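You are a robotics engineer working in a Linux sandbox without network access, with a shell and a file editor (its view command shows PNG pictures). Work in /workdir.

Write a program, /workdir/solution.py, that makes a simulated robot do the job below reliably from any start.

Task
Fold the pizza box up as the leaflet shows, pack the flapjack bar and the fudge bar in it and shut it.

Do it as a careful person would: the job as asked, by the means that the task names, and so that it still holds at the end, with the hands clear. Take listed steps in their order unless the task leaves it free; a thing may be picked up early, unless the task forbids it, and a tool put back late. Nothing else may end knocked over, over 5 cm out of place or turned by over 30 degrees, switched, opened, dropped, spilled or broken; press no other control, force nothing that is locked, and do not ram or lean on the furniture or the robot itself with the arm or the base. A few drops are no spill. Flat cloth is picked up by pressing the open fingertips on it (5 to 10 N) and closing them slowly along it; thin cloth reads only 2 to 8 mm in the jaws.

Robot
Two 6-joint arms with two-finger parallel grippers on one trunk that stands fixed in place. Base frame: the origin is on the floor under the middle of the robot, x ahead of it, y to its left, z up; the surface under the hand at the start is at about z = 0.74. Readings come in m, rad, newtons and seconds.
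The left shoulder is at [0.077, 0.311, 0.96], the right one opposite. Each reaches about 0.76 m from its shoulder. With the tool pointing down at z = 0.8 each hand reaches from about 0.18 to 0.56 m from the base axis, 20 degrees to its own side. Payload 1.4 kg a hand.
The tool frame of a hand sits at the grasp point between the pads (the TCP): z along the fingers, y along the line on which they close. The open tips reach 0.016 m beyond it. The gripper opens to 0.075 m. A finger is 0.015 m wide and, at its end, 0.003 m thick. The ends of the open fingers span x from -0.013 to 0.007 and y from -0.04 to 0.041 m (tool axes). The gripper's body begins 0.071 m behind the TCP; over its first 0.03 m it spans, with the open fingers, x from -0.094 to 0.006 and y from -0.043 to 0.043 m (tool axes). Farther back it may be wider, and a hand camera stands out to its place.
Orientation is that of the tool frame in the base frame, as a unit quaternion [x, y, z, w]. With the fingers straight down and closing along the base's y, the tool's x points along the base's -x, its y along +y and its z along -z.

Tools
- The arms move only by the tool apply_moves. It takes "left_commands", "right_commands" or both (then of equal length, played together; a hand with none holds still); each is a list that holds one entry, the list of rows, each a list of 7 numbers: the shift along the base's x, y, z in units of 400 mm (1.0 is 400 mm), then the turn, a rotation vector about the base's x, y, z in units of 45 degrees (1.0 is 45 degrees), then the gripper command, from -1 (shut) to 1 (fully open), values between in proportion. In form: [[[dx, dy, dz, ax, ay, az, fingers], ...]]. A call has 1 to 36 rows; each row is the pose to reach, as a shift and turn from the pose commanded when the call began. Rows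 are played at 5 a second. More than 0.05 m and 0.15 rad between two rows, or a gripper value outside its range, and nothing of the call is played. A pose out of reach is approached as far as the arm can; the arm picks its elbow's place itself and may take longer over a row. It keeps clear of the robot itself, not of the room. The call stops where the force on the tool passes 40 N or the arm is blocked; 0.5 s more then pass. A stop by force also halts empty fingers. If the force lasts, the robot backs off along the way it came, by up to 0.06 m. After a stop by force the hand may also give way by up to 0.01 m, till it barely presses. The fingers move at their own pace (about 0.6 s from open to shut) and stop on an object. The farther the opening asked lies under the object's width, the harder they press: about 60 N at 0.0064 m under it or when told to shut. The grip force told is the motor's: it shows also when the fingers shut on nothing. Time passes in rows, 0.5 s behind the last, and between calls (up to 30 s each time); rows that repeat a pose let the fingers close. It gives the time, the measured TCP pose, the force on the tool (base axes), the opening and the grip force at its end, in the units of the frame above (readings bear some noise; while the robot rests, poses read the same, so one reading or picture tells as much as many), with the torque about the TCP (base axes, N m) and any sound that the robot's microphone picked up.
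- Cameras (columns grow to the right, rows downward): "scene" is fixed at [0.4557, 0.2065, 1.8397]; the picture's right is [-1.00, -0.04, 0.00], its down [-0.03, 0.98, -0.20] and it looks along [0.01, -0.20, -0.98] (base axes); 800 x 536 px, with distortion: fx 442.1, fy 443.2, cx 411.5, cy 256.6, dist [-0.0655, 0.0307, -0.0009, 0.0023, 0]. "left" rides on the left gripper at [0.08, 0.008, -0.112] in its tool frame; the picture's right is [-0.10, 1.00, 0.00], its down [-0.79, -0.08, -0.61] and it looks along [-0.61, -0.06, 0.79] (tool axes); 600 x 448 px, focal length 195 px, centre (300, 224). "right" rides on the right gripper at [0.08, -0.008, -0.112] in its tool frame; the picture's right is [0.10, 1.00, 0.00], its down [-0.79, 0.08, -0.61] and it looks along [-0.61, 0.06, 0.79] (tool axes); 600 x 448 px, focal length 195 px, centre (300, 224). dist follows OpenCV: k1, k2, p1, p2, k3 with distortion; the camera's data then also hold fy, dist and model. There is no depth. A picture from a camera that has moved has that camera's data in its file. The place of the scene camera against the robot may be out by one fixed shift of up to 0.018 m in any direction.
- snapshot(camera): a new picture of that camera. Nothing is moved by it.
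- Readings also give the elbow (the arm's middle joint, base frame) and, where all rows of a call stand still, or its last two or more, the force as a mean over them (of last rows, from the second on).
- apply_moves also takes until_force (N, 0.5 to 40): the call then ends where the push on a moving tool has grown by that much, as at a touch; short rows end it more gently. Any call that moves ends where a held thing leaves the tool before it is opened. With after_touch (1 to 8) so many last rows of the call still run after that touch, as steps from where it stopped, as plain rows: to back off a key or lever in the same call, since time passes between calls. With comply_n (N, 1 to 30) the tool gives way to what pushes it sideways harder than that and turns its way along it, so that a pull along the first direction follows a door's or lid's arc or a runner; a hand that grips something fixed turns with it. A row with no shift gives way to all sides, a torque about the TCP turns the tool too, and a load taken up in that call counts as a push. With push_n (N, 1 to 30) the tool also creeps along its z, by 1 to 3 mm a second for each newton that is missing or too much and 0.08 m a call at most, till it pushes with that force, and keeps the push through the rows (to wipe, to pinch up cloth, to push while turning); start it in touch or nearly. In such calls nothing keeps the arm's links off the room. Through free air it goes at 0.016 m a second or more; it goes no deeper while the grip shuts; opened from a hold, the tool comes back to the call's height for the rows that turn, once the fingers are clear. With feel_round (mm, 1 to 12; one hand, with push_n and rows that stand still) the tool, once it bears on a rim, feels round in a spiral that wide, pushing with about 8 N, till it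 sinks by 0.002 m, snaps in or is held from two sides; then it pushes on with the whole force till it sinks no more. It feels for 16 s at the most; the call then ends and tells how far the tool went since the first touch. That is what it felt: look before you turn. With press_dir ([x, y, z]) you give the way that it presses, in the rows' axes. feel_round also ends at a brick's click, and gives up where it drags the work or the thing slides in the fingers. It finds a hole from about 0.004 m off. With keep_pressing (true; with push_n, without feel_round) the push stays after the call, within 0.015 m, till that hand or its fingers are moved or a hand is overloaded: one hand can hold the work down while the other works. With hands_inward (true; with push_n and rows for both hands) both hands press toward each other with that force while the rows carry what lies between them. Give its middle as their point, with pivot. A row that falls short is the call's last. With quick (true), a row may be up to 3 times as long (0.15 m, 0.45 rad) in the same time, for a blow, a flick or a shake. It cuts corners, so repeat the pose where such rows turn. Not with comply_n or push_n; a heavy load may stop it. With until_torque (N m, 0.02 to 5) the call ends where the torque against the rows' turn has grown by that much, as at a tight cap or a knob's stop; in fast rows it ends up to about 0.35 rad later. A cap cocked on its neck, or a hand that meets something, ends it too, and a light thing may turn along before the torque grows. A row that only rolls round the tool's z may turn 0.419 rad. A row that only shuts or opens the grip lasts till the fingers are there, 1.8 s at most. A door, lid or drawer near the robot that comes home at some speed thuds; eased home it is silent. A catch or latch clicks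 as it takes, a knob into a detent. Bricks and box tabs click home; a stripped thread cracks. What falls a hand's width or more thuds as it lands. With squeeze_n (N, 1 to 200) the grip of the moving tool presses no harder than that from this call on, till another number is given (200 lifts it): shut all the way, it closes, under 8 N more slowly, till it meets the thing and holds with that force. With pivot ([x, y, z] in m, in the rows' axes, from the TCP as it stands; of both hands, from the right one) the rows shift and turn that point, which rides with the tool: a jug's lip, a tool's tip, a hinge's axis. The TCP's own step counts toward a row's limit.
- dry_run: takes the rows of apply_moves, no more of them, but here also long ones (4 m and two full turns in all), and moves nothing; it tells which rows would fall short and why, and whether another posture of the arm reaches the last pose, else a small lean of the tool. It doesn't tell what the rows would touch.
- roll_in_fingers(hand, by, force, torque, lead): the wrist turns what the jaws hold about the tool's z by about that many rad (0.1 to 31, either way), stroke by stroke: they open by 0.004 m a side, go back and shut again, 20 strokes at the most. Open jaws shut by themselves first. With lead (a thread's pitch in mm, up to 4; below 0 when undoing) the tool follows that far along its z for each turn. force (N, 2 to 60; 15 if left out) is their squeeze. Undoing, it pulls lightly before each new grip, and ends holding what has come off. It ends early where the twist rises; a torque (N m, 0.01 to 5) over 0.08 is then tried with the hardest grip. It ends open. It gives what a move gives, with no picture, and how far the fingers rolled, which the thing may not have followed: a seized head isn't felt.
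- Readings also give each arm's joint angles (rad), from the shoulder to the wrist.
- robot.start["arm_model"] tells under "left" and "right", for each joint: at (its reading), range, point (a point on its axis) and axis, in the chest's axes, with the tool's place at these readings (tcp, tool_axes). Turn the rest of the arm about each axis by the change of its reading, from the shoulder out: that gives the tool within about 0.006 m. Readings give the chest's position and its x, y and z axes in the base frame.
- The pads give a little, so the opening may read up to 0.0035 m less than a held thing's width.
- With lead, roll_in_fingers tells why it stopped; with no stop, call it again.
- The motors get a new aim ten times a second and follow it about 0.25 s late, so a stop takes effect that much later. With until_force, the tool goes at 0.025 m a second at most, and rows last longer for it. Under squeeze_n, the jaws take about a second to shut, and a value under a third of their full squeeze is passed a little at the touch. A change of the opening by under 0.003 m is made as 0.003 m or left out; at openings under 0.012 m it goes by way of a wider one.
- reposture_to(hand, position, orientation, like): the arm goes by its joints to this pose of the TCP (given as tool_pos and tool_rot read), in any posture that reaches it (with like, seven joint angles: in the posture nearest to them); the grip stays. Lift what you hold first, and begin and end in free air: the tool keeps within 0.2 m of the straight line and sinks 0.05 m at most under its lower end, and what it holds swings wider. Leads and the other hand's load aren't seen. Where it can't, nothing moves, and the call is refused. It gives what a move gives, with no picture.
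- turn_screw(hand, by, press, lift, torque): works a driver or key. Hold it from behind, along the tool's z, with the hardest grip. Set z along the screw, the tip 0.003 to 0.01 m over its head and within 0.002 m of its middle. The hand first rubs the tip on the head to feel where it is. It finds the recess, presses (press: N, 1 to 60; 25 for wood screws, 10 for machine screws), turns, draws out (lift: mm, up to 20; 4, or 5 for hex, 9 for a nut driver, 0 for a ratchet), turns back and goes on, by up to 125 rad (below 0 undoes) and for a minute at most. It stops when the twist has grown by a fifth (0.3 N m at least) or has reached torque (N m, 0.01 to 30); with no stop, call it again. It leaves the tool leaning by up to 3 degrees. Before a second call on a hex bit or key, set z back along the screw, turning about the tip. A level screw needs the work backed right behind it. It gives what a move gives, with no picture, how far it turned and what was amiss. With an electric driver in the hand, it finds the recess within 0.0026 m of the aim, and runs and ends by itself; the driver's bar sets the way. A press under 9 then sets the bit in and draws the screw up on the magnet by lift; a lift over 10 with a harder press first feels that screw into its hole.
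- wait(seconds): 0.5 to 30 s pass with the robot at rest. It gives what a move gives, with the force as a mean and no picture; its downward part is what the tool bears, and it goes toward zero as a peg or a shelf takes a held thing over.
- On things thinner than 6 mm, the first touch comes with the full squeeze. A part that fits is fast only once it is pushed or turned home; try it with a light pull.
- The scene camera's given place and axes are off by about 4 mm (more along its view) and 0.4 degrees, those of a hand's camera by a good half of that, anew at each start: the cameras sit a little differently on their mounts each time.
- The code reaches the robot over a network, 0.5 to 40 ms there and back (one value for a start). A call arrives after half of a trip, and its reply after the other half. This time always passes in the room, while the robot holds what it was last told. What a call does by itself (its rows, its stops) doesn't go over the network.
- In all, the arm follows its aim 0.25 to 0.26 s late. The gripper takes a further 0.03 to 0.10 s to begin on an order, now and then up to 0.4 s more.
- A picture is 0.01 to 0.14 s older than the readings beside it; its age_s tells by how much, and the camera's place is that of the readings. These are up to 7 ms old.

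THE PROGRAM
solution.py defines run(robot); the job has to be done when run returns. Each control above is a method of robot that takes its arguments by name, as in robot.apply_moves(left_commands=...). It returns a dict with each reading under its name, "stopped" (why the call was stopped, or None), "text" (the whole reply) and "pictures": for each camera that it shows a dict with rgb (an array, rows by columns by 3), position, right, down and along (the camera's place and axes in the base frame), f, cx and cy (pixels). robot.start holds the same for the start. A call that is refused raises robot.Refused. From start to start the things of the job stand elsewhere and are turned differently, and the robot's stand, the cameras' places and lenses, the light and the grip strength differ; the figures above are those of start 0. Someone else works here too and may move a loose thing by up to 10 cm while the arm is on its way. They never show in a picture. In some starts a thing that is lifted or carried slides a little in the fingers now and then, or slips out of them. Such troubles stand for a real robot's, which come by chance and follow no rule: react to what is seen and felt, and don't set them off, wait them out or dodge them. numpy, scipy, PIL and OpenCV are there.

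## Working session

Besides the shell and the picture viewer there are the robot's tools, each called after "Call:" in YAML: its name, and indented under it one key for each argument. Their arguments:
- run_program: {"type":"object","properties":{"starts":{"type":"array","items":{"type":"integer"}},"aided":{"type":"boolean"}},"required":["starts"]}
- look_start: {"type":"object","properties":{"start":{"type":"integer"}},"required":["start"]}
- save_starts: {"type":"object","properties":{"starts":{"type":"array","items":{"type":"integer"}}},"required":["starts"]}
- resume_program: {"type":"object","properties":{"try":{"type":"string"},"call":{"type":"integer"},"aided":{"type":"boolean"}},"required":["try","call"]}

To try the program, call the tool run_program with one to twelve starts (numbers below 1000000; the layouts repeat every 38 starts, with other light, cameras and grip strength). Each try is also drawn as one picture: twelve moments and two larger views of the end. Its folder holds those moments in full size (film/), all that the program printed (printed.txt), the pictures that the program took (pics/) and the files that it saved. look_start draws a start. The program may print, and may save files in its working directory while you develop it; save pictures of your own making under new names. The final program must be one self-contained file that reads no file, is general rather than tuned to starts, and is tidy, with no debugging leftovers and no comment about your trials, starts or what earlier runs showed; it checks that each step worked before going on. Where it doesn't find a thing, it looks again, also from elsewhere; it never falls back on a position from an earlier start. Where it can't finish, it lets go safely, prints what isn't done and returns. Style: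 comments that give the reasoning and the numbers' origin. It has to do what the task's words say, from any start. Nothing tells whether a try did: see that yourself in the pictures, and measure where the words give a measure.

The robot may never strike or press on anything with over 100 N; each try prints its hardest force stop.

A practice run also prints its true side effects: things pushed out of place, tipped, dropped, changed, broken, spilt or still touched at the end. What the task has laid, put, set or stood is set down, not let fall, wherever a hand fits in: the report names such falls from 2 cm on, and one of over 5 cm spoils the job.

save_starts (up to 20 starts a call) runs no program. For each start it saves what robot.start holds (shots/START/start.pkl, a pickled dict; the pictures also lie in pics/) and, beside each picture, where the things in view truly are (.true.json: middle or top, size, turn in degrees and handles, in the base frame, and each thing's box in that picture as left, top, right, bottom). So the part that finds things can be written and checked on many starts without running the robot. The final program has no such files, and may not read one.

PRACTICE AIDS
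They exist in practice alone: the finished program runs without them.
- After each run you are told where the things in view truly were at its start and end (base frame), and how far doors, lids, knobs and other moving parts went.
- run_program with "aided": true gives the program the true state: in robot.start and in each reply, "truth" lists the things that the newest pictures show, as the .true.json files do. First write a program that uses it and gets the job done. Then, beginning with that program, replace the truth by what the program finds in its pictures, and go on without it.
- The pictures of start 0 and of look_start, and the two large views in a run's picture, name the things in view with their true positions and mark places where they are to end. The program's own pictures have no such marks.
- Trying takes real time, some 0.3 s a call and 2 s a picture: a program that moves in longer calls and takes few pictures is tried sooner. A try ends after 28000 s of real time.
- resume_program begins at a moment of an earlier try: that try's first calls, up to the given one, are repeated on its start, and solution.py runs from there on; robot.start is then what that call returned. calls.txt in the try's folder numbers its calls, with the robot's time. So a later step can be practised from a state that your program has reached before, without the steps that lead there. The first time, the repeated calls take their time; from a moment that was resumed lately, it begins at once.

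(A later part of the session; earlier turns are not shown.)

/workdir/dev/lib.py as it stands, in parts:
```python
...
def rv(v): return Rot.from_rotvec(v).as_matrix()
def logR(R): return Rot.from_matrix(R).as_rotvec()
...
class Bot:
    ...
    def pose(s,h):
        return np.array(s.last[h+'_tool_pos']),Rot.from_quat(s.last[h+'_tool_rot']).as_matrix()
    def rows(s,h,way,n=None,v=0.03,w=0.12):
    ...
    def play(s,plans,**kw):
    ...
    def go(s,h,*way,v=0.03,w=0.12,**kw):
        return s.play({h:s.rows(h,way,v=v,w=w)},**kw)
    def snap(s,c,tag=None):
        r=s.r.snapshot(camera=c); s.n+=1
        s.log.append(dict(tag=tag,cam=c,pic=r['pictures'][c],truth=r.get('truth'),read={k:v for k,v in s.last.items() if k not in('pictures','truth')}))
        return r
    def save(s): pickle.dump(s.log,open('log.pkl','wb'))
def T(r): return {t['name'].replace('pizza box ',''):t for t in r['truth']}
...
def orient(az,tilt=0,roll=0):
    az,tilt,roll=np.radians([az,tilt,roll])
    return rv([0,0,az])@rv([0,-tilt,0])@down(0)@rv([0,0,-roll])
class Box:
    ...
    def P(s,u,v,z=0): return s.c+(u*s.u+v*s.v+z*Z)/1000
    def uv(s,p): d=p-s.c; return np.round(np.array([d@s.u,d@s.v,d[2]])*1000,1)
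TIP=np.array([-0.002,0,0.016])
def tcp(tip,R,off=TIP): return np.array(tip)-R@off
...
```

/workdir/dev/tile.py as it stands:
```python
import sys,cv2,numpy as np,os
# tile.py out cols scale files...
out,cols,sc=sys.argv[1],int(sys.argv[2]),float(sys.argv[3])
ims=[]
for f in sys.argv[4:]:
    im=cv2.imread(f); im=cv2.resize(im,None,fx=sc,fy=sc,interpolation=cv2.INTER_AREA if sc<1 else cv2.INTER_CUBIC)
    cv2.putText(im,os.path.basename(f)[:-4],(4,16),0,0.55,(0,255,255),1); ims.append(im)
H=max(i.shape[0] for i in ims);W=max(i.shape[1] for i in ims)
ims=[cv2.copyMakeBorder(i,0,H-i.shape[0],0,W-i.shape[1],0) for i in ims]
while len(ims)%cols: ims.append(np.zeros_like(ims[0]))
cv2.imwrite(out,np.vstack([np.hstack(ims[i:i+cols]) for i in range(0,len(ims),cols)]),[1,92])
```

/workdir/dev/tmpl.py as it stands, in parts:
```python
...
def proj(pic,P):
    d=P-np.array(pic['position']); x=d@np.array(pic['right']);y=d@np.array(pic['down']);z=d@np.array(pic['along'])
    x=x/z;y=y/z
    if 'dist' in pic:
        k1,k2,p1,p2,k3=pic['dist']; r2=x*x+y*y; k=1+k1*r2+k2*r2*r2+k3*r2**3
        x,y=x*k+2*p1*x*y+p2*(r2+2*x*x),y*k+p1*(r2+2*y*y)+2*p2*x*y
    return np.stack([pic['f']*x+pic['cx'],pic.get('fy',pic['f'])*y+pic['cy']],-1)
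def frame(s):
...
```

View /workdir/view/a.jpg

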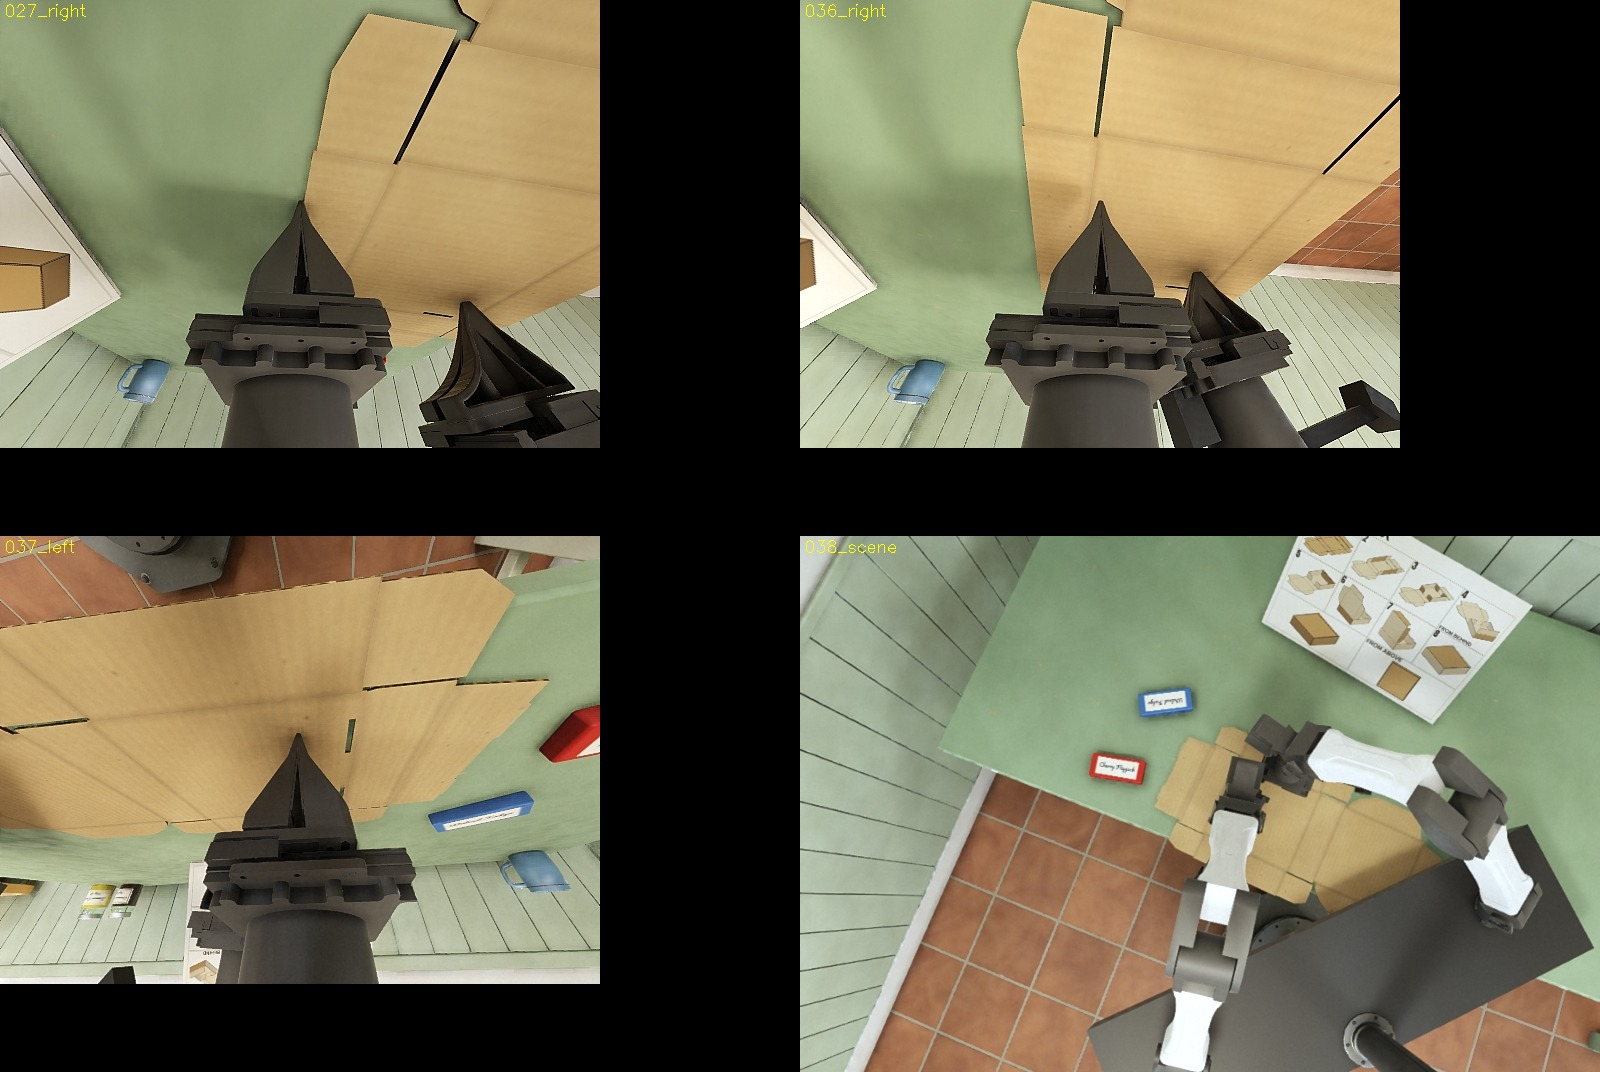

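```bash
cd /workdir; cat >> dev/lib.py <<'E'
import builtins
_f=open('out.txt','w')
def print(*a): builtins.print(*a,file=_f,flush=True)
def rep(b,B,h,tag='',off=TIP):
    p,R=b.pose(h); pc,Rc=b.cmd[h]; f=np.array(b.last[h+'_force']); d=np.degrees(logR(R@Rc.T))
    i=lambda v:','.join('%.0f'%x for x in v)
    print(tag,h[0],i(B.uv(p+R@off)),'c',i(B.uv(pc+Rc@off)),'dR',i([d@B.u,d@B.v,d[2]]),'F',i([f@B.u,f@B.v,f[2]]),'w%.0f'%(b.last[h+'_width']*1000),'|',ang(b.last))
def ang(r):
    t=T(r); return ' '.join(f"{''.join(w[0] for w in k.split())}={v['now']:.0f}" for k,v in t.items() if 'now' in v and abs(v['now'])>=1)+(' B%s,%.0f,t%s'%(','.join('%.0f'%(x*1000) for x in t['pizza box']['centre']),t['pizza box']['yaw'],t['pizza box']['tilt']) if 'pizza box' in t else '')
E
cat > dev/e.py <<'E'
def run(robot):
    b=Bot(robot); B=Box(robot.start)
    RL=orient(-50,30,0); R0=orient(B.az,0,0)
    ru=lambda a:rv(B.u*np.radians(a))
    RR=ru(20)@R0   # tip leads toward +v
    off=np.array([-0.002,-0.0375,0.016])
    b.play({'left':b.rows('left',[(tcp(B.P(60,60,150),RL),RL,-1)]),'right':b.rows('right',[(tcp(B.P(-50,-165,120),RR,off),RR,1)])})
    b.snap('scene')
    b.go('left',(tcp(B.P(60,60,-20),RL),RL),v=0.02); rep(b,B,'left')
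    def g(v,z,R=RR): b.go('right',(tcp(B.P(-50,v,z),R,off),R),v=0.01); rep(b,B,'right','',off)
    g(-160,20);g(-160,-8);g(-140,-8);g(-120,-6);g(-105,-5)
    b.snap('right')
    for v,z in ((-105,5),(-105,12),(-105,20),(-105,28),(-105,30),(-95,30),(-85,30),(-110,30),(-130,30)): g(v,z)
    b.snap('right');b.snap('left');b.snap('scene')
    b.save()
E
cat dev/lib.py dev/e.py > solution.py
```

```text
(no output)
```

Call:
run_program:
  starts: [2]
  aided: true

```text
start 2: the program ran to its end; ended at 21 s after 21 calls; force stops 0; side effects: stall box is still touched; picture: runs/006_start2/film.png
truly, at the start (base frame, m): pizza box middle [0.393, -0.017, 0.741], turned 131.0 degrees; flapjack bar middle [0.594, 0.215, 0.748], turned -124.0 degrees; pizza box inside top [0.392, -0.018, 0.743], turned 131.0 degrees; fudge bar middle [0.683, 0.07, 0.748], turned 73.0 degrees; pizza box back wall middle [0.304, -0.095, 0.741], turned to -0.0 degrees (shut 90.0, open 0.0); pizza box left back ear middle [0.379, -0.179, 0.741], turned to 0.0 degrees (shut 90.0, open 0.0); pizza box lid middle [0.219, -0.169, 0.741], turned to 0.0 degrees (shut 90.0, open 0.0); pizza box right back ear middle [0.23, -0.009, 0.741], turned to 0.0 degrees (shut 90.0, open 0.0); pizza box left lid wing middle [0.284, -0.249, 0.741], turned to 0.0 degrees (shut 90.0, open 0.0); pizza box right lid wing middle [0.149, -0.094, 0.741], turned to 0.0 degrees (shut 90.0, open 0.0); pizza box left side middle [0.467, -0.102, 0.741], turned to -0.0 degrees (shut 90.0, open 0.0); pizza box right side middle [0.318, 0.068, 0.741], turned to -0.0 degrees (shut 90.0, open 0.0); pizza box lid flap middle [0.138, -0.241, 0.741], turned to 0.0 degrees (shut 90.0, open 0.0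); pizza box front wall middle [0.482, 0.061, 0.741], turned to -0.0 degrees (shut 90.0, open 0.0); pizza box left front ear middle [0.556, -0.024, 0.741], turned to -0.0 degrees (shut 90.0, open 0.0); pizza box right front ear middle [0.407, 0.146, 0.741], turned to -0.0 degrees (shut 90.0, open 0.0)
truly, at the end (base frame, m): pizza box middle [0.388, -0.019, 0.741], turned 125.0 degrees; flapjack bar middle [0.594, 0.215, 0.748], turned -124.0 degrees; pizza box inside top [0.387, -0.02, 0.743], turned 125.0 degrees; fudge bar middle [0.683, 0.07, 0.748], turned 73.0 degrees; pizza box left side middle [0.453, -0.112, 0.741], turned to -0.0 degrees (shut 90.0, open 0.0); pizza box right front ear middle [0.42, 0.141, 0.742], turned to 0.0 degrees (shut 90.0, open 0.0); pizza box right side middle [0.324, 0.074, 0.742], turned to 0.0 degrees (shut 90.0, open 0.0); pizza box front wall middle [0.485, 0.048, 0.742], turned to 0.0 degrees (shut 90.0, open 0.0); pizza box left back ear middle [0.356, -0.179, 0.742], turned to 0.0 degrees (shut 90.0, open 0.0); pizza box wall top middle [0.51, 0.066, 0.742], turned to -0.0 degrees (shut 90.0, open 0.0); pizza box inner wall middle [0.534, 0.082, 0.742], turned to -0.0 degrees (shut 90.0, open 0.0); pizza box back wall middle [0.291, -0.087, 0.742], turned to 0.0 degrees (shut 90.0, open 0.0); pizza box left front ear middle [0.549, -0.045, 0.742], turned to 0.0 degrees (shut 90.0, open 0.0); pizza box right back ear middle [0.227, 0.007, 0.742], turned to 0.0 degrees (shut 90.0, open 0.0); pizza box left lid wing middle [0.254, -0.238, 0.742], turned to 0.0 degrees (shut 90.0, open 0.0); pizza box lid middle [0.198, -0.151, 0.742], turned to -0.0 degrees (shut 90.0, open 0.0)
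truly, parts that move: pizza box back wall turns from 90 (shut) to 0 (open) degrees: -0 at the start, -0 to -0 on the way, 0 at the end; pizza box left back ear turns from 90 (shut) to 0 (open) degrees: 0 at the start, 0 to 0 on the way, 0 at the end; pizza box lid turns from 90 (shut) to 0 (open) degrees: 0 at the start, 0 to 0 on the way, -0 at the end; pizza box right back ear turns from 90 (shut) to 0 (open) degrees: 0 at the start, 0 to 0 on the way, 0 at the end; pizza box left lid wing turns from 90 (shut) to 0 (open) degrees: 0 at the start, 0 to 0 on the way, 0 at the end; pizza box right lid wing turns from 90 (shut) to 0 (open) degrees: 0 at the start, 0 to 0 on the way, 0 at the end; pizza box left side turns from 90 (shut) to 0 (open) degrees: -0 at the start, -0 to -0 on the way, -0 at the end; pizza box right side turns from 90 (shut) to 0 (open) degrees: -0 at the start, -0 to -0 on the way, 0 at the end
```

```bash
cd /workdir; d=$(ls -d runs/* | tail -1); cat $d/out.txt
```

```text
 l 63,47,8 c 60,60,-20 dR -3,-1,-0 F -1,5,17 w0 |  B398,-21,741,130,t0
 r -47,-165,28 c -50,-160,20 dR -1,-1,0 F 0,-2,2 w75 |  B398,-21,741,130,t0
 r -47,-165,3 c -50,-160,-8 dR -1,-1,0 F 1,-2,5 w75 |  B398,-21,741,130,t0
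 r -48,-163,2 c -50,-140,-8 dR -3,-1,-0 F 3,-7,4 w75 |  B398,-21,741,130,t0
 r -47,-152,2 c -50,-120,-6 dR -5,-1,-0 F 4,-7,4 w75 |  B398,-21,741,130,t0
 r -43,-139,1 c -50,-105,-5 dR -6,-2,-0 F 4,-7,3 w75 |  B389,-19,741,126,t0
 r -46,-138,2 c -50,-105,5 dR -5,-1,-0 F 3,-7,-0 w75 |  B389,-19,741,125,t0
 r -49,-115,7 c -50,-105,12 dR -2,-0,1 F 4,-1,-1 w75 |  B388,-19,741,125,t0
 r -53,-109,13 c -50,-105,20 dR -1,1,1 F 3,-2,-2 w75 |  B388,-19,741,125,t0
 r -55,-108,19 c -50,-105,28 dR -1,1,1 F -2,1,-0 w75 |  B388,-19,741,125,t0
 r -55,-107,22 c -50,-105,30 dR -0,1,0 F 4,-2,-2 w75 |  B388,-19,741,125,t0
 r -53,-99,25 c -50,-95,30 dR -0,1,0 F 5,-2,-2 w75 |  B388,-19,741,125,t0
 r -54,-88,24 c -50,-85,30 dR -0,1,0 F 5,-2,-2 w75 |  B388,-19,741,125,t0
 r -51,-110,32 c -50,-110,30 dR -0,-0,-0 F -4,3,0 w75 |  B388,-19,741,125,t0
 r -50,-129,33 c -50,-130,30 dR -0,-0,-0 F -5,3,0 w75 |  B388,-19,741,125,t0
```

```bash
cd /workdir; cat > dev/e.py <<'E'
def run(robot):
    b=Bot(robot); B=Box(robot.start)
    R0=orient(B.az,0,0)
    ru=lambda a:rv(B.u*np.radians(a))
    G=lambda w:2*w/75-1
    def g(v,z,a,w,n=1,**kw):
        R=ru(a)@R0; off=np.array([-0.002,w/2000,0.016])
        b.go('right',*[(tcp(B.P(-30,v,z),R,off),R,G(w))]*n,v=0.01,w=0.06,**kw); rep(b,B,'right','',np.array([-0.002,b.last['right_width']/2,0.016]))
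        print('   grip',b.last['right_finger_force'])
    off=np.array([-0.002,0.0375,0.016])
    b.go('right',(tcp(B.P(-30,-72,120),R0,off),R0,1))
    b.snap('scene')
    g(-72,20,0,75); b.snap('right'); g(-72,-20,0,75); b.snap('right')
    g(-72,-20,0,66); g(-72,-20,0,62); b.snap('right')
    for a,w in ((-8,62),(-16,59),(-24,59),(-32,56),(-40,56),(-48,53)):
        g(-72,-20,a,w)
        if a in(-16,-48): b.snap('right')
    g(-72,-20,-48,75)
    b.snap('right')
    b.save()
E
cat dev/lib.py dev/e.py > solution.py
```

```text
(no output)
```

Call:
run_program:
  starts: [2]
  aided: true

```text
start 2: the program ran to its end; ended at 17 s after 19 calls; force stops 0; side effects: stall box is still touched; picture: runs/007_start2/film.png
truly, at the start (base frame, m): pizza box middle [0.393, -0.017, 0.741], turned 131.0 degrees; flapjack bar middle [0.594, 0.215, 0.748], turned -124.0 degrees; pizza box inside top [0.392, -0.018, 0.743], turned 131.0 degrees; fudge bar middle [0.683, 0.07, 0.748], turned 73.0 degrees; pizza box back wall middle [0.304, -0.095, 0.741], turned to -0.0 degrees (shut 90.0, open 0.0); pizza box left back ear middle [0.379, -0.179, 0.741], turned to 0.0 degrees (shut 90.0, open 0.0); pizza box lid middle [0.219, -0.169, 0.741], turned to 0.0 degrees (shut 90.0, open 0.0); pizza box right back ear middle [0.23, -0.009, 0.741], turned to 0.0 degrees (shut 90.0, open 0.0); pizza box left lid wing middle [0.284, -0.249, 0.741], turned to 0.0 degrees (shut 90.0, open 0.0); pizza box right lid wing middle [0.149, -0.094, 0.741], turned to 0.0 degrees (shut 90.0, open 0.0); pizza box left side middle [0.467, -0.102, 0.741], turned to -0.0 degrees (shut 90.0, open 0.0); pizza box right side middle [0.318, 0.068, 0.741], turned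 to -0.0 degrees (shut 90.0, open 0.0); pizza box lid flap middle [0.138, -0.241, 0.741], turned to 0.0 degrees (shut 90.0, open 0.0); pizza box front wall middle [0.482, 0.061, 0.741], turned to -0.0 degrees (shut 90.0, open 0.0); pizza box left front ear middle [0.556, -0.024, 0.741], turned to -0.0 degrees (shut 90.0, open 0.0); pizza box right front ear middle [0.407, 0.146, 0.741], turned to -0.0 degrees (shut 90.0, open 0.0)
truly, at the end (base frame, m): pizza box middle [0.394, -0.018, 0.741], turned 131.0 degrees; flapjack bar middle [0.594, 0.215, 0.748], turned -124.0 degrees; pizza box inside top [0.393, -0.019, 0.743], turned 131.0 degrees; fudge bar middle [0.683, 0.07, 0.748], turned 73.0 degrees; pizza box left side middle [0.469, -0.103, 0.742], turned to 0.0 degrees (shut 90.0, open 0.0); pizza box left back ear middle [0.38, -0.18, 0.742], turned to 0.0 degrees (shut 90.0, open 0.0); pizza box back wall middle [0.305, -0.096, 0.741], turned to 0.0 degrees (shut 90.0, open 0.0); pizza box left front ear middle [0.557, -0.026, 0.742], turned to 0.0 degrees (shut 90.0, open 0.0); pizza box front wall middle [0.484, 0.06, 0.742], turned to 0.0 degrees (shut 90.0, open 0.0); pizza box wall top middle [0.506, 0.079, 0.742], turned to -0.0 degrees (shut 90.0, open 0.0); pizza box right side middle [0.32, 0.067, 0.742], turned to 0.0 degrees (shut 90.0, open 0.0); pizza box right back ear middle [0.232, -0.01, 0.742], turned to 0.0 degrees (shut 90.0, open 0.0); pizza box left lid wing middle [0.285, -0.25, 0.742], turned to 0.0 degrees (shut 90.0, open 0.0); pizza box inner wall middle [0.528, 0.099, 0.742], turned to -0.0 degrees (shut 90.0, open 0.0); pizza box lid middle [0.22, -0.17, 0.742], turned to -0.0 degrees (shut 90.0, open 0.0); pizza box right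 front ear middle [0.409, 0.144, 0.742], turned to 0.0 degrees (shut 90.0, open 0.0)
truly, parts that move: pizza box back wall turns from 90 (shut) to 0 (open) degrees: -0 at the start, -0 to -0 on the way, 0 at the end; pizza box left back ear turns from 90 (shut) to 0 (open) degrees: 0 at the start, 0 to 0 on the way, 0 at the end; pizza box lid turns from 90 (shut) to 0 (open) degrees: 0 at the start, 0 to 0 on the way, -0 at the end; pizza box right back ear turns from 90 (shut) to 0 (open) degrees: 0 at the start, 0 to 0 on the way, 0 at the end; pizza box left lid wing turns from 90 (shut) to 0 (open) degrees: 0 at the start, 0 to 0 on the way, 0 at the end; pizza box right lid wing turns from 90 (shut) to 0 (open) degrees: 0 at the start, 0 to 0 on the way, 0 at the end; pizza box left side turns from 90 (shut) to 0 (open) degrees: -0 at the start, -0 to -0 on the way, 0 at the end; pizza box right side turns from 90 (shut) to 0 (open) degrees: -0 at the start, -0 to -0 on the way, 0 at the end
```

```bash
cd /workdir; d=$(ls -d runs/* | tail -1); cat $d/out.txt | paste - -; python3 dev/tile.py view/a.jpg 3 0.8 $(ls $d/pics/*right.png | tail -n +2)
```

```text
 r -26,-72,28 c -30,-72,20 dR 0,-1,-0 F 0,0,2 w75 |  B393,-17,741,131,t0	   grip 0.1
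 r -25,-72,3 c -30,-72,-20 dR -0,-1,-0 F 0,-1,9 w75 |  B393,-17,741,131,t0	   grip 0.1
 r -25,-73,3 c -30,-72,-20 dR 0,-1,0 F 2,-1,9 w66 |  B394,-18,741,131,t0	   grip 0.1
 r -25,-73,3 c -30,-72,-20 dR 1,-1,0 F 1,-1,9 w62 |  B394,-18,741,131,t0	   grip 0.1
 r -25,-74,2 c -30,-72,-20 dR 0,-1,1 F 5,-1,8 w62 |  B394,-18,741,131,t0	   grip 0.1
 r -26,-76,2 c -30,-72,-20 dR -0,-1,1 F -2,1,8 w59 |  B394,-18,741,131,t0	   grip 0.1
 r -25,-77,2 c -30,-72,-20 dR -1,-1,1 F -4,-1,9 w59 |  B394,-18,741,131,t0	   grip 0.0
 r -25,-79,2 c -30,-72,-20 dR -2,-1,1 F -4,-0,7 w55 |  B394,-18,741,131,t0	   grip 0.1
 r -24,-80,3 c -30,-72,-20 dR -2,-1,1 F -6,-1,8 w55 |  B394,-18,741,131,t0	   grip 0.0
 r -23,-81,4 c -30,-72,-20 dR -2,-1,1 F -3,-1,7 w52 |  B394,-18,741,131,t0	   grip 0.0
 r -23,-82,4 c -30,-72,-20 dR -5,-1,1 F 3,2,5 w74 |  B394,-18,741,131,t0	   grip 0.1
```

View /workdir/view/a.jpg

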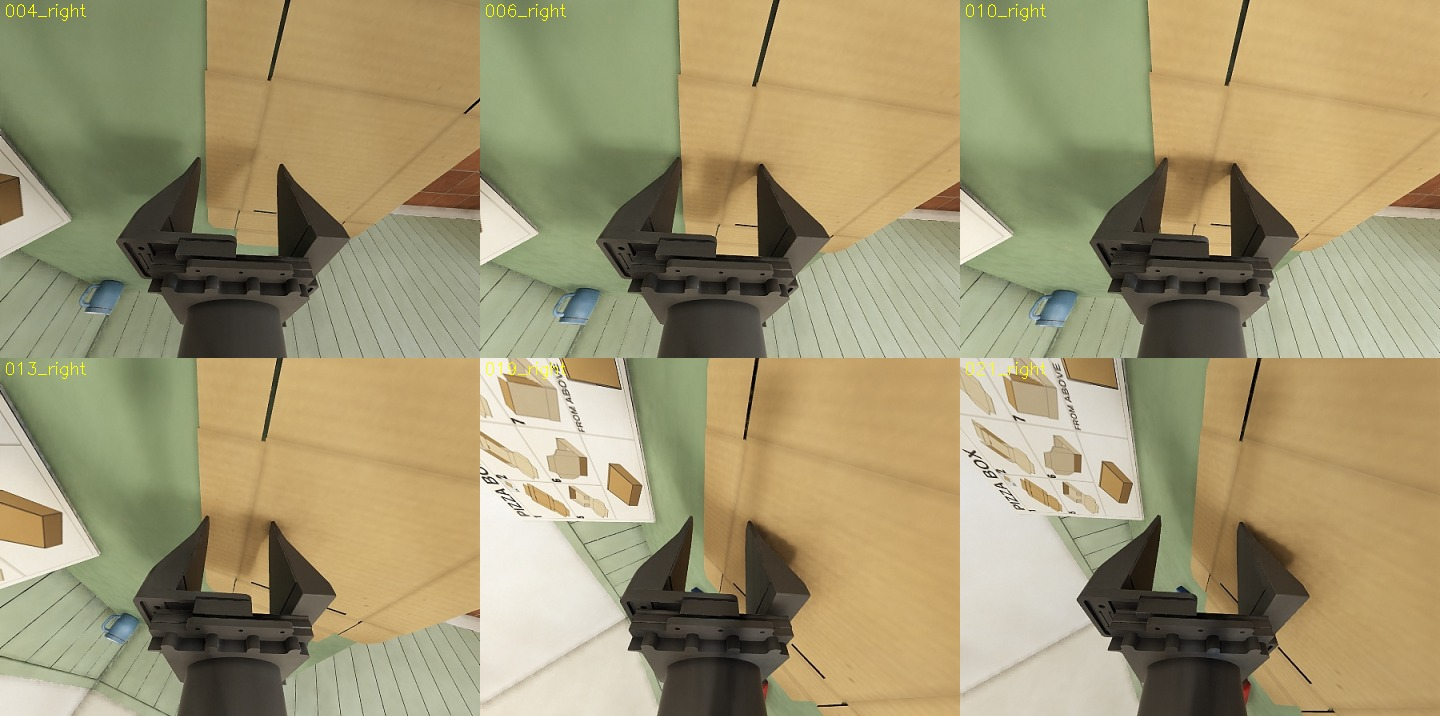

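```bash
cd /workdir; cat > dev/model.py <<'E'
import numpy as np, cv2
from scipy.spatial.transform import Rotation as Rot
def rv(v): return Rot.from_rotvec(v).as_matrix()
THICK=2.6
def mirror(poly): return [(u,-v) for u,v in poly][::-1]
def sym(half): return half+mirror(half)
_side=[(88.2,86.6),(88.2,139.6),(-88.2,139.6),(-88.2,86.6)]
_ear=[(88.2,89.5),(148.2,89.5),(148.2,127),(129.5,137),(88.2,137)]
_bear=[(-u,v) for u,v in _ear][::-1]
_wing=[(-150,82),(-153,93),(-163,105),(-180,119),(-199,127.3),(-294,127.3),(-309,82)]
# name: parent, point on hinge, direction away from parent, outline
PANELS={
 'base':(None,(0,0),(1,0),sym([(91.6,86.6),(-91.6,86.6)])),
 'front':('base',(91.6,0),(1,0),sym([(144.6,87),(91.6,87)])),
 'top':('front',(144.6,0),(1,0),sym([(151.5,83.5),(144.6,83.5)])),
 'inner':('top',(151.5,0),(1,0),sym([(203.8,81),(151.5,83.5)])),
 'back':('base',(-91.6,0),(-1,0),sym([(-91.6,87),(-144.6,87)])),
 'lid':('back',(-144.6,0),(-1,0),sym([(-144.6,82),(-317.6,82)])),
 'flap':('lid',(-317.6,0),(-1,0),sym([(-317.6,77),(-362.5,64.5)])),
}
for _n,_f,_s in(('+',list,1),('-',mirror,-1)):
    PANELS['side'+_n]=('base',(0,86.6*_s),(0,_s),_f(_side))
    PANELS['fear'+_n]=('side'+_n,(88.2,0),(1,0),_f(_ear))
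    PANELS['bear'+_n]=('side'+_n,(-88.2,0),(-1,0),_f(_bear))
    PANELS['wing'+_n]=('lid',(0,82*_s),(0,_s),_f(_wing))
NAMES=list(PANELS); HINGES=NAMES[1:]
TRUE={'front':'front wall','top':'wall top','inner':'inner wall','back':'back wall','lid':'lid','flap':'lid flap','side+':'right side','side-':'left side','fear+':'right front ear','fear-':'left front ear','bear+':'right back ear','bear-':'left back ear','wing+':'right lid wing','wing-':'left lid wing'}
def frames(ang):
    "pose of each panel in box frame (mm); flat coordinates have z=0 in the card's middle"
    F={'base':(np.eye(3),np.array([0,0,THICK/2]))}
    for n in HINGES:
        par,p,d,_=PANELS[n]; a=np.radians(ang.get(n,0)); c,s=np.cos(a),np.sin(a)
        d=np.array([*d,0.]); z=np.array([0,0,1.]); p=np.array([*p,0.])
        R=np.eye(3)+(c-1)*(np.outer(d,d)+np.outer(z,z))+s*(np.outer(z,d)-np.outer(d,z))
        Rp,tp=F[par]; F[n]=(Rp@R,tp+Rp@(p-R@p))
    return F
def _samples(step=5.):
    out=[]
    for i,n in enumerate(NAMES):
        P=np.array(PANELS[n][3],float)
        for a,b in zip(P,np.roll(P,-1,0)):
            L=np.linalg.norm(b-a); t=(b-a)/L; k=max(1,int(L/step))
            for s in (np.arange(k)+0.5)/k: out.append([i,*(a+(b-a)*s),t[0],t[1]])
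    return np.array(out)
SAMP=_samples()
POLY=[np.array(PANELS[n][3],float) for n in NAMES]
def cam_of(pic):
    return np.array(pic['position'],float),_ortho(np.c_[pic['right'],pic['down'],pic['along']])
def _ortho(R):
    U,_,V=np.linalg.svd(R); return U@V
def pix(pic,d):
    z=np.maximum(d[...,2],1e-6); x=d[...,0]/z; y=d[...,1]/z
    if 'dist' in pic:
        k1,k2,p1,p2,k3=pic['dist']; r2=np.minimum(x*x+y*y,2); k=1+k1*r2+k2*r2*r2+k3*r2**3
        x,y=x*k+2*p1*x*y+p2*(r2+2*x*x),y*k+p1*(r2+2*y*y)+2*p2*x*y
    return np.stack([pic['f']*x+pic['cx']-0.5,pic.get('fy',pic['f'])*y+pic['cy']-0.5],-1)
def hits(F,o,D):
    "ray parameter at which rays o+t*D meet each panel (inf: miss)"
    out=np.full((len(NAMES),len(D)),np.inf)
    for i,n in enumerate(NAMES):
        R,t=F[n]; ol=(o-t)@R; Dl=D@R; s=-ol[2]/np.where(abs(Dl[:,2])<1e-9,1e-9,Dl[:,2])
        q=ol[:2]+s[:,None]*Dl[:,:2]; P=POLY[i]; E=np.roll(P,-1,0)-P
        ins=((q[:,None,1]-P[:,1])*E[:,0]-(q[:,None,0]-P[:,0])*E[:,1]>=0).all(1)&(s>0)
        out[i,ins]=s[ins]
    return out
def cardness(rgb,hue=None):
    im=cv2.GaussianBlur(rgb.astype(np.float32),(0,0),0.7)+4
    a=np.log(im[...,0]/im[...,1]); b=np.log(im[...,1]/im[...,2])
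    return np.degrees(np.arctan2(a,b)),np.hypot(a,b),im.max(-1)
E
python3 - <<'E'
import sys; sys.path.insert(0,'dev')
from model import *
import pickle,os
for n,P in zip(NAMES,POLY): print(n,int(np.sum(P[:,0]*np.roll(P[:,1],-1)-P[:,1]*np.roll(P[:,0],-1))/2),end='; ')
print()
from tmpl import frame,proj
for s in sorted(os.listdir('shots'),key=int):
    st=pickle.load(open(f'shots/{s}/start.pkl','rb')); c,u,v,T=frame(s); o=s+':'
    for cam in('scene','right','left'):
        pic=st['pictures'][cam]; h,sat,val=cardness(pic['rgb'])
        g=np.mgrid[-0.3:0.14:0.01,-0.06:0.06:0.01].reshape(2,-1).T
        g2=np.mgrid[0.24:0.5:0.01,-0.2:0.0:0.01].reshape(2,-1).T
        for k,gg in enumerate((g,g2)):
            P=c+gg[:,:1]*u+gg[:,1:]*v; q=proj(pic,P).round().astype(int); H,W=h.shape
            ok=(q[:,0]>=0)&(q[:,0]<W)&(q[:,1]>=0)&(q[:,1]<H); q=q[ok]
            hh,ss,vv=h[q[:,1],q[:,0]],sat[q[:,1],q[:,0]],val[q[:,1],q[:,0]]
            m=(vv>90)&(ss>(0.25,0.15)[k])
            if m.sum()>30: o+=' %s%.0f/%.2f/%.0f'%(' T'[k],np.median(hh[m]),np.median(ss[m]),np.median(vv[m]))
        o+=' |'
    if int(s)%2==0 or s in('19','23','27'): print(o)
E
```

```text
base 31730; front 9221; top 1152; inner 8603; back 9221; lid 28372; flap 6353; side+ 9349; fear+ 2756; bear+ 2756; wing+ 6121; side- 9349; fear- 2756; bear- 2756; wing- 6121; 
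0:  24/0.45/182 T-23/0.30/146 |  24/0.45/158 T-27/0.30/131 |  22/0.41/200 T-22/0.28/165 |
2:  17/0.36/205 T-35/0.27/174 |  23/0.44/195 T29/0.17/103 |  21/0.38/210 T-19/0.23/151 |
4:  25/0.39/176 T-27/0.29/137 |  26/0.39/203 T-28/0.28/161 |  28/0.39/193 T-22/0.29/137 |
6:  20/0.33/231 T-25/0.25/188 |  19/0.32/225 T-25/0.24/187 |  19/0.29/219 T-23/0.23/186 |
8:  22/0.34/187 T-37/0.24/165 |  25/0.40/182 T-29/0.26/156 |  26/0.35/188 T-28/0.23/152 |
10:  26/0.36/189 T-23/0.26/139 |  28/0.44/192 T-16/0.30/134 |  22/0.36/191 T-21/0.29/141 |
12:  26/0.36/140 T-44/0.26/127 |  29/0.41/151 T-34/0.27/134 |  22/0.34/187 T-43/0.26/167 |
14:  34/0.49/201 T-3/0.31/129 |  30/0.42/198 T-15/0.29/136 | T-20/0.26/141 |
16:  26/0.40/192 T-19/0.30/132 |  17/0.34/192 T-39/0.28/152 |  25/0.36/199 T-25/0.27/139 |
18:  22/0.37/205 T-26/0.27/167 |  29/0.48/192 T-7/0.31/145 |  25/0.42/225 T-16/0.30/167 |
19:  18/0.29/209 T-48/0.24/191 |  17/0.31/172 T-50/0.26/158 |  27/0.33/198 T-29/0.23/159 |
20:  21/0.39/196 T-22/0.30/148 |  21/0.41/206 T-23/0.32/145 | T-23/0.30/173 |
22:  24/0.38/209 T-20/0.24/177 |  25/0.44/187 T-17/0.28/150 |  26/0.38/231 T-14/0.24/183 |
23:  19/0.37/166 T-39/0.29/141 |  26/0.45/198 T26/0.47/195 | T-17/0.28/150 |
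24:  26/0.43/199 T-16/0.28/157 |  27/0.47/195 T-13/0.32/146 | T-18/0.27/136 |
26:  25/0.46/186 T-21/0.32/135 |  22/0.42/196 T-19/0.32/146 |  23/0.39/224 T-14/0.28/176 |
27:  32/0.52/173 T-6/0.26/148 |  28/0.43/178 T-19/0.26/136 |  27/0.39/212 T-22/0.23/180 |
28:  29/0.48/188 T-18/0.25/155 |  25/0.48/187 T-26/0.29/149 |  23/0.44/199 T-18/0.27/164 |
30:  26/0.43/160 T-33/0.31/128 |  26/0.40/161 T-34/0.29/125 | T-33/0.25/159 |
32:  31/0.39/199 T-22/0.26/155 |  26/0.39/167 T-28/0.29/138 |  29/0.36/204 T-24/0.22/162 |
34:  25/0.45/136 T-29/0.29/117 |  24/0.38/174 T-35/0.24/174 | T-29/0.22/169 |
36:  32/0.49/167 T-17/0.28/130 |  31/0.43/178 T-21/0.25/147 |  27/0.41/187 T-22/0.25/155 |
```

```bash
cd /workdir; cat > dev/fit.py <<'E'
from model import *
ANC=np.zeros((len(NAMES),len(HINGES)))
for _i,_n in enumerate(NAMES):
    while PANELS[_n][0]: ANC[_i,HINGES.index(_n)]=1; _n=PANELS[_n][0]
def smooth(x,a,b): t=np.clip((x-a)/(b-a),0,1); return t*t*(3-2*t)
def bil(im,q):
    return cv2.remap(im,q[...,0].astype(np.float32),q[...,1].astype(np.float32),cv2.INTER_LINEAR,borderMode=cv2.BORDER_REPLICATE)
class View:
    def __init__(s,pic,hue=25.,pivot=None,sp=6.,sr=0.06):
        s.pic=pic; p,R=cam_of(pic); s.p0,s.R0=p*1000,R; s.p,s.R=s.p0.copy(),R.copy()
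        s.arm=np.zeros(3) if pivot is None else (pivot-s.p0)@R
        s.sp,s.sr=sp,sr; s.h,s.sat,s.val=cardness(pic['rgb']); s.sethue(hue)
        s.lum=np.log(cv2.GaussianBlur(pic['rgb'][...,:2].astype(np.float32).mean(-1),(0,0),0.8)+10)
    def sethue(s,hue):
        s.hue=hue; d=s.h-hue
        s.card=(smooth(d,-34,-10)*smooth(-d,-27,-13)*smooth(s.sat,0.14,0.28)*smooth(s.val,45,80)).astype(np.float32)
        s.grey=(1-smooth(s.sat,0.12,0.2)*smooth(s.val,45,75)).astype(np.float32)
    def px(s,P): return pix(s.pic,(P-s.p)@s.R)
    def inside(s,q,m=2):
        H,W=s.card.shape; return (q[...,0]>m)&(q[...,0]<W-1-m)&(q[...,1]>m)&(q[...,1]<H-1-m)
class State:
    def __init__(s,c,R,ang=None): s.c=np.array(c,float); s.R=np.array(R); s.ang={n:0. for n in HINGES}; s.ang.update(ang or {})
    def copy(s): return State(s.c,s.R,s.ang)
    def frames(s): return {n:(s.R@R,s.c+s.R@t) for n,(R,t) in frames(s.ang).items()}
def outline(st,vw,F=None):
    "edge samples that show in this view"
    F=F or st.frames(); idx=SAMP[:,0].astype(int)
    Rs=np.array([F[n][0] for n in NAMES])[idx]; ts=np.array([F[n][1] for n in NAMES])[idx]
    P=ts+Rs[:,:,0]*SAMP[:,1:2]+Rs[:,:,1]*SAMP[:,2:3]; Tn=Rs[:,:,0]*SAMP[:,3:4]+Rs[:,:,1]*SAMP[:,4:5]
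    N=Rs[:,:,2]; O=np.cross(Tn,N); D=P-vw.p; dist=np.linalg.norm(D,axis=1)
    M=np.cross(Tn,D); M/=np.linalg.norm(M,axis=1)[:,None]+1e-9; M*=np.where((M*O).sum(1)<0,-1,1)[:,None]
    ok=(D@vw.R[:,2]>0.25*dist)&vw.inside(vw.px(P))
    P,Tn,N,O,D,dist,M,idx=(x[ok] for x in(P,Tn,N,O,D,dist,M,idx))
    H=hits(F,vw.p,D-0.6*O); H[idx,np.arange(len(idx))]=np.inf
    ok=H.min(0)>1-4/dist
    E=P+N*np.sign((N*M).sum(1))[:,None]*THICK/2
    gap=np.maximum(3.5,3*dist/vw.pic['f'])
    Hb=hits(F,vw.p,E+M*gap[:,None]-vw.p); behind=Hb.min(0); bi=Hb.argmin(0)
    Nb=np.array([F[n][0][:,2] for n in NAMES])[bi]
    sil=~np.isfinite(behind)
    ok&=sil|(abs((Nb*N).sum(1))<0.9)|((behind-1)*dist>25)
    E,Tn,M,idx,sil=(x[ok] for x in(E,Tn,M,idx,sil))
    q=vw.px(E); t=vw.px(E+Tn*0.5)-q; tl=np.linalg.norm(t,axis=1); t/=tl[:,None]+1e-9
    n=np.c_[t[:,1],-t[:,0]]; n*=np.sign(((vw.px(E+M*0.5)-q)*n).sum(1))[:,None]
    return E,q,t,n,idx,sil,tl*2
def match(vw,q,t,n,sil,rng):
    s=np.arange(-rng-3,rng+4.); Q=q[:,None,None]+n[:,None,None]*s[None,:,None,None]+t[:,None,None]*np.array([-1.5,0,1.5])[None,None,:,None]
    Q=Q.reshape(len(q),-1,2); get=lambda im:bil(im,Q).reshape(len(q),len(s),3).mean(2)
    C,L,G=get(vw.card),get(vw.lum),get(vw.grey)
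    sh=lambda A,k:A[:,3+k:A.shape[1]-3+k]
    step=(sh(C,-3)+2*sh(C,-2)+3*sh(C,-1)-3*sh(C,1)-2*sh(C,2)-sh(C,3))/6
    step*=1-np.maximum(sh(G,2),sh(G,3))*0.9
    inner=np.minimum(abs(sh(L,-2)+2*sh(L,-1)-2*sh(L,1)-sh(L,2))/3/0.15,3)**0.5*np.minimum(sh(C,-3),sh(C,3))*0.6
    r=np.where(sil[:,None],step,inner); ss=s[3:-3]
    k=np.clip((r*np.exp(-0.25*(ss/rng)**2)).argmax(1),1,len(ss)-2); i=np.arange(len(q))
    a,b,c=r[i,k-1],r[i,k],r[i,k+1]; den=a-2*b+c
    d=ss[k]+np.clip(np.where(den<-1e-6,0.5*(a-c)/np.minimum(den,-1e-6),0),-1,1)
    good=(b>np.where(sil,0.4,0.35))&vw.inside(q+n*d[:,None],4)&(b>=a)&(b>=c)
    return d,good
def fit(st,views,sig=None,sb=(0,0,0,0,0,0),ranges=(30,20,12,8,5,4,3),prior=None):
    "sig: prior sigma (deg) of the hinges that may change; sb: sigma of box pose (mm, rad)"
    sig=sig or {}; st0=prior or st.copy(); st=st.copy(); nH=len(HINGES)
    S=np.r_[np.maximum(sb,1e-7),[max(np.radians(sig.get(n,0)),1e-7) for n in HINGES],np.concatenate([[v.sp]*3+[v.sr]*3 for v in views])]
    for rng in ranges:
        F=st.frames(); J=[];r=[];w=[];info=[]
        ax=np.array([F[n][0]@np.cross([*PANELS[n][2],0],[0,0,1]) for n in HINGES]); pv=np.array([F[n][1]+F[n][0]@[*PANELS[n][1],0] for n in HINGES])
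        for k,vw in enumerate(views):
            E,q,t,n,idx,sil,ppm=outline(st,vw,F)
            if len(q)<3: continue
            d,good=match(vw,q,t,n,sil,rng); info.append((k,q,n,d,good,idx,sil))
            E,q,n,idx,sil,d,ppm=(x[good] for x in(E,q,n,idx,sil,d,ppm))
            g=np.stack([((vw.px(E+e*0.2)-q)*n).sum(1)*5 for e in np.eye(3)],1)
            j=np.zeros((len(d),len(S))); j[:,:3]=g; j[:,3:6]=np.cross(E-st.c,g)
            j[:,6:6+nH]=(np.cross(ax[None],E[:,None]-pv[None])*g[:,None]).sum(2)*ANC[idx]
            o=6+nH+6*k; j[:,o:o+3]=-g; j[:,o+3:o+6]=-np.cross(E-(vw.p+vw.R@vw.arm),g)
            J.append(j);r.append(d);w.append(np.where(sil,1,0.4)*np.clip(ppm*5/6,0.1,1)/(1.5**2+(0.7*np.linalg.norm(g,axis=1))**2))
        if not J: break
        J,r,w=np.vstack(J)*S,np.concatenate(r),np.concatenate(w)
        x0=np.r_[st.c-st0.c,Rot.from_matrix(st.R@st0.R.T).as_rotvec(),[np.radians(st.ang[n]-st0.ang[n]) for n in HINGES],
                 np.concatenate([np.r_[v.p+v.R@v.arm-v.p0-v.R0@v.arm,Rot.from_matrix(v.R@v.R0.T).as_rotvec()] for v in views])]/S
        x0[S<2e-7]=0; x=np.zeros(len(S))
        for c in (rng*0.7,rng*0.45,rng*0.3,rng*0.3):
            c=max(c,1.2); ww=w/(1+((r-J@x)/c)**2)**2*min(1,(4/rng)**2); A=J.T@(J*ww[:,None])+np.eye(len(S))
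            x=np.linalg.solve(A,J.T@(ww*r)-x0)
        x*=S; st.c+=x[:3]; st.R=rv(x[3:6])@st.R
        for i,n in enumerate(HINGES): st.ang[n]+=np.degrees(x[6+i])
        for k,vw in enumerate(views):
            o=6+nH+6*k; piv=vw.p+vw.R@vw.arm+x[o:o+3]; vw.R=rv(x[o+3:o+6])@vw.R; vw.p=piv-vw.R@vw.arm
    st.info=info; st.sd=np.sqrt(np.diag(np.linalg.inv(A)))*S
    return st
def draw(st,vw,k=0,sc=1):
    im=cv2.resize(vw.pic['rgb'][...,::-1],None,fx=sc,fy=sc)
    E,q,t,n,idx,sil,_=outline(st,vw); d,good=match(vw,q,t,n,sil,3)
    for qq,s,g in zip(q,sil,good):
        cv2.circle(im,tuple(int(x) for x in (qq+0.5)*sc),1,((255,0,0) if s else (255,255,0)) if g else (0,0,255),-1)
    return im
def truth_state(truth):
    T={t['name'].replace('pizza box ',''):t for t in truth}; c=np.array(T['pizza box']['centre'])*1000; a=np.radians(T['pizza box']['yaw']-90)
    st=State([c[0],c[1],740],rv([0,0,a]),{n:T[m]['now'] for n,m in TRUE.items() if m in T})
    F=frames(st.ang); A=[];Bq=[]
    for n,m in TRUE.items():
        if m in T:
            p=PANELS[n][1]; p={'fear':(88.2,113.7),'bear':(-88.2,113.7),'wing':(-231.3,82)}.get(n[:4],p)
            if n[:4] in('fear','bear','wing') and n[-1]=='-': p=(p[0],-p[1])
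            A.append(F[n][1]+F[n][0]@[*p,0]); Bq.append(np.array(T[m]['pivot'])*1000)
    if len(A)>=4 and T['pizza box']['tilt']<1:
        A=np.array(A+[[0,0,0]]);Bq=np.array(Bq+[c]); a=A[:,0]+1j*A[:,1]; b=Bq[:,0]+1j*Bq[:,1]
        th=np.angle(((b-b.mean())*np.conj(a-a.mean())).sum()); cc=b.mean()-a.mean()*np.exp(1j*th)
        st.c[:2]=cc.real,cc.imag; st.R=rv([0,0,th])
    return st
E
cat > dev/t1.py <<'E'
import sys; sys.path.insert(0,'dev')
from fit import *
import pickle,time
np.set_printoptions(suppress=True,linewidth=200,precision=1)
L=pickle.load(open(sys.argv[1]+'/log.pkl','rb')); ims=[]
for l in L:
    if l['cam']=='scene': continue
    h=l['cam']; st=truth_state(l['truth']); tp=np.array(l['read'][h+'_tool_pos'])*1000; tR=Rot.from_quat(l['read'][h+'_tool_rot']).as_matrix()
    t0=time.time(); vw=View(l['pic'],pivot=tp); st=fit(st,[vw]); dR=vw.R@vw.R0.T; p=vw.p+vw.R@vw.arm; R=dR@tR
    w=l['read'][h+'_width']*500
    k,q,n,d,good,idx,sil=st.info[0]
    print(h,'dp',p-tp,'dR',np.degrees(Rot.from_matrix(dR).as_rotvec()),'tips',[(p+R@[-2,s*w,16]-st.c)@st.R for s in(-1,1)],'n',good.sum(),len(good),'rms%.2f'%d[good].std(),'sd',st.sd[-6:-3],'t%.2f'%(time.time()-t0))
    ims.append(draw(st,vw))
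while len(ims)%3: ims.append(ims[0]*0)
cv2.imwrite('view/a.jpg',np.vstack([np.hstack(ims[i:i+3]) for i in range(0,min(6,len(ims)),3)]))
E
python3 dev/t1.py runs/004_start4;python3 dev/t1.py runs/007_start2
```

```text
right dp [ 1.6 -7.4  0.6] dR [-0.4  2.7 -1.4] tips [array([-41.4, -30.5, 148.1]), array([-11.7,  38.3, 148.3])] n 165 218 rms0.46 sd [1.5 2.7 0.6] t0.08
right dp [ 1.2 -6.8  0.3] dR [-0.3  2.6 -1.2] tips [array([-34.6, -27.4, 137.5]), array([ -5. ,  41.4, 138. ])] n 166 219 rms0.45 sd [1.3 2.3 0.6] t0.08
right dp [ 1.6 -2.7  3. ] dR [-0.4  2.7 -1.4] tips [array([-125.9,  -74.8,  119.9]), array([-95.6,  -6.3, 119. ])] n 161 261 rms0.46 sd [1.2 2.4 0.9] t0.08
right dp [ -6.2 -10.7 -14.2] dR [-3.1  5.3 -1.8] tips [array([  7.9, -14.1,  96.4]), array([20.4, 59.7, 97.1])] n 134 180 rms0.51 sd [2.1 3.5 0.9] t0.07
right dp [ 1.5 -0.7  3.2] dR [ 0.6  2.8 -1.5] tips [array([-245.3, -126.8,  116.4]), array([-234. ,  -52.8,  119.3])] n 135 337 rms0.52 sd [1.7 1.5 2.1] t0.08
right dp [ 3.7 -6.3  1. ] dR [-0.2  2.8 -1.7] tips [array([-87.9, -70.4, 114.4]), array([-132.1,  -10. ,  118.3])] n 151 290 rms0.44 sd [0.7 1.7 1.4] t0.07
right dp [-0.5 -5.2  1.9] dR [ 1.   3.1 -1.3] tips [array([-149.9,  -41.6,  116.1]), array([-75.1, -38.4, 112.4])] n 149 208 rms0.41 sd [1.1 1.5 0.5] t0.08
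right dp [ 0.8  3.5 -0.6] dR [ 2.5  2.  -0.7] tips [array([-283. , -173.2,  216.7]), array([-283. , -173.2,  216.7])] n 247 263 rms0.35 sd [1.6 1.6 2.6] t0.07
right dp [-3.8  8.6 -0.5] dR [ 2.  -4.5  2.8] tips [array([ -21.2, -138.3,   29.1]), array([-24.3, -63.3,  27.1])] n 109 176 rms0.27 sd [2.9 1.9 1.9] t0.07
right dp [-3.3  8.5 -1.1] dR [ 2.3 -4.3  2.8] tips [array([ -19.7, -139. ,    2.8]), array([-22.6, -64. ,   1.1])] n 86 174 rms0.48 sd [2.6 2.7 4.4] t0.06
right dp [-3.2  5.1 -2.2] dR [ 2.8 -4.2  2.1] tips [array([ -21.7, -127.8,    0.4]), array([-24. , -66.1,   0.5])] n 59 175 rms0.35 sd [2.7 3.2 4.8] t0.06
right dp [-3.5  8.6  0.5] dR [ 2.4 -3.2  2.3] tips [array([ -20.9, -121.9,   18.5]), array([-22.3, -65.7,   2. ])] n 77 161 rms0.44 sd [1.9 2.3 1.8] t0.06
right dp [-5.5  7.9 -2.4] dR [ 2.8 -1.8  2.4] tips [array([ -21.7, -102.8,   41.2]), array([-20.8, -69.1,   1.8])] n 83 130 rms0.38 sd [3.2 3.2 2.1] t0.05
right dp [-6.3  8.4 -2.8] dR [ 2.7 -2.1  2.9] tips [array([ -21.6, -115.3,   60. ]), array([-20.9, -69.7,   1.1])] n 98 129 rms0.41 sd [3.1 3.  2.5] t0.05
```

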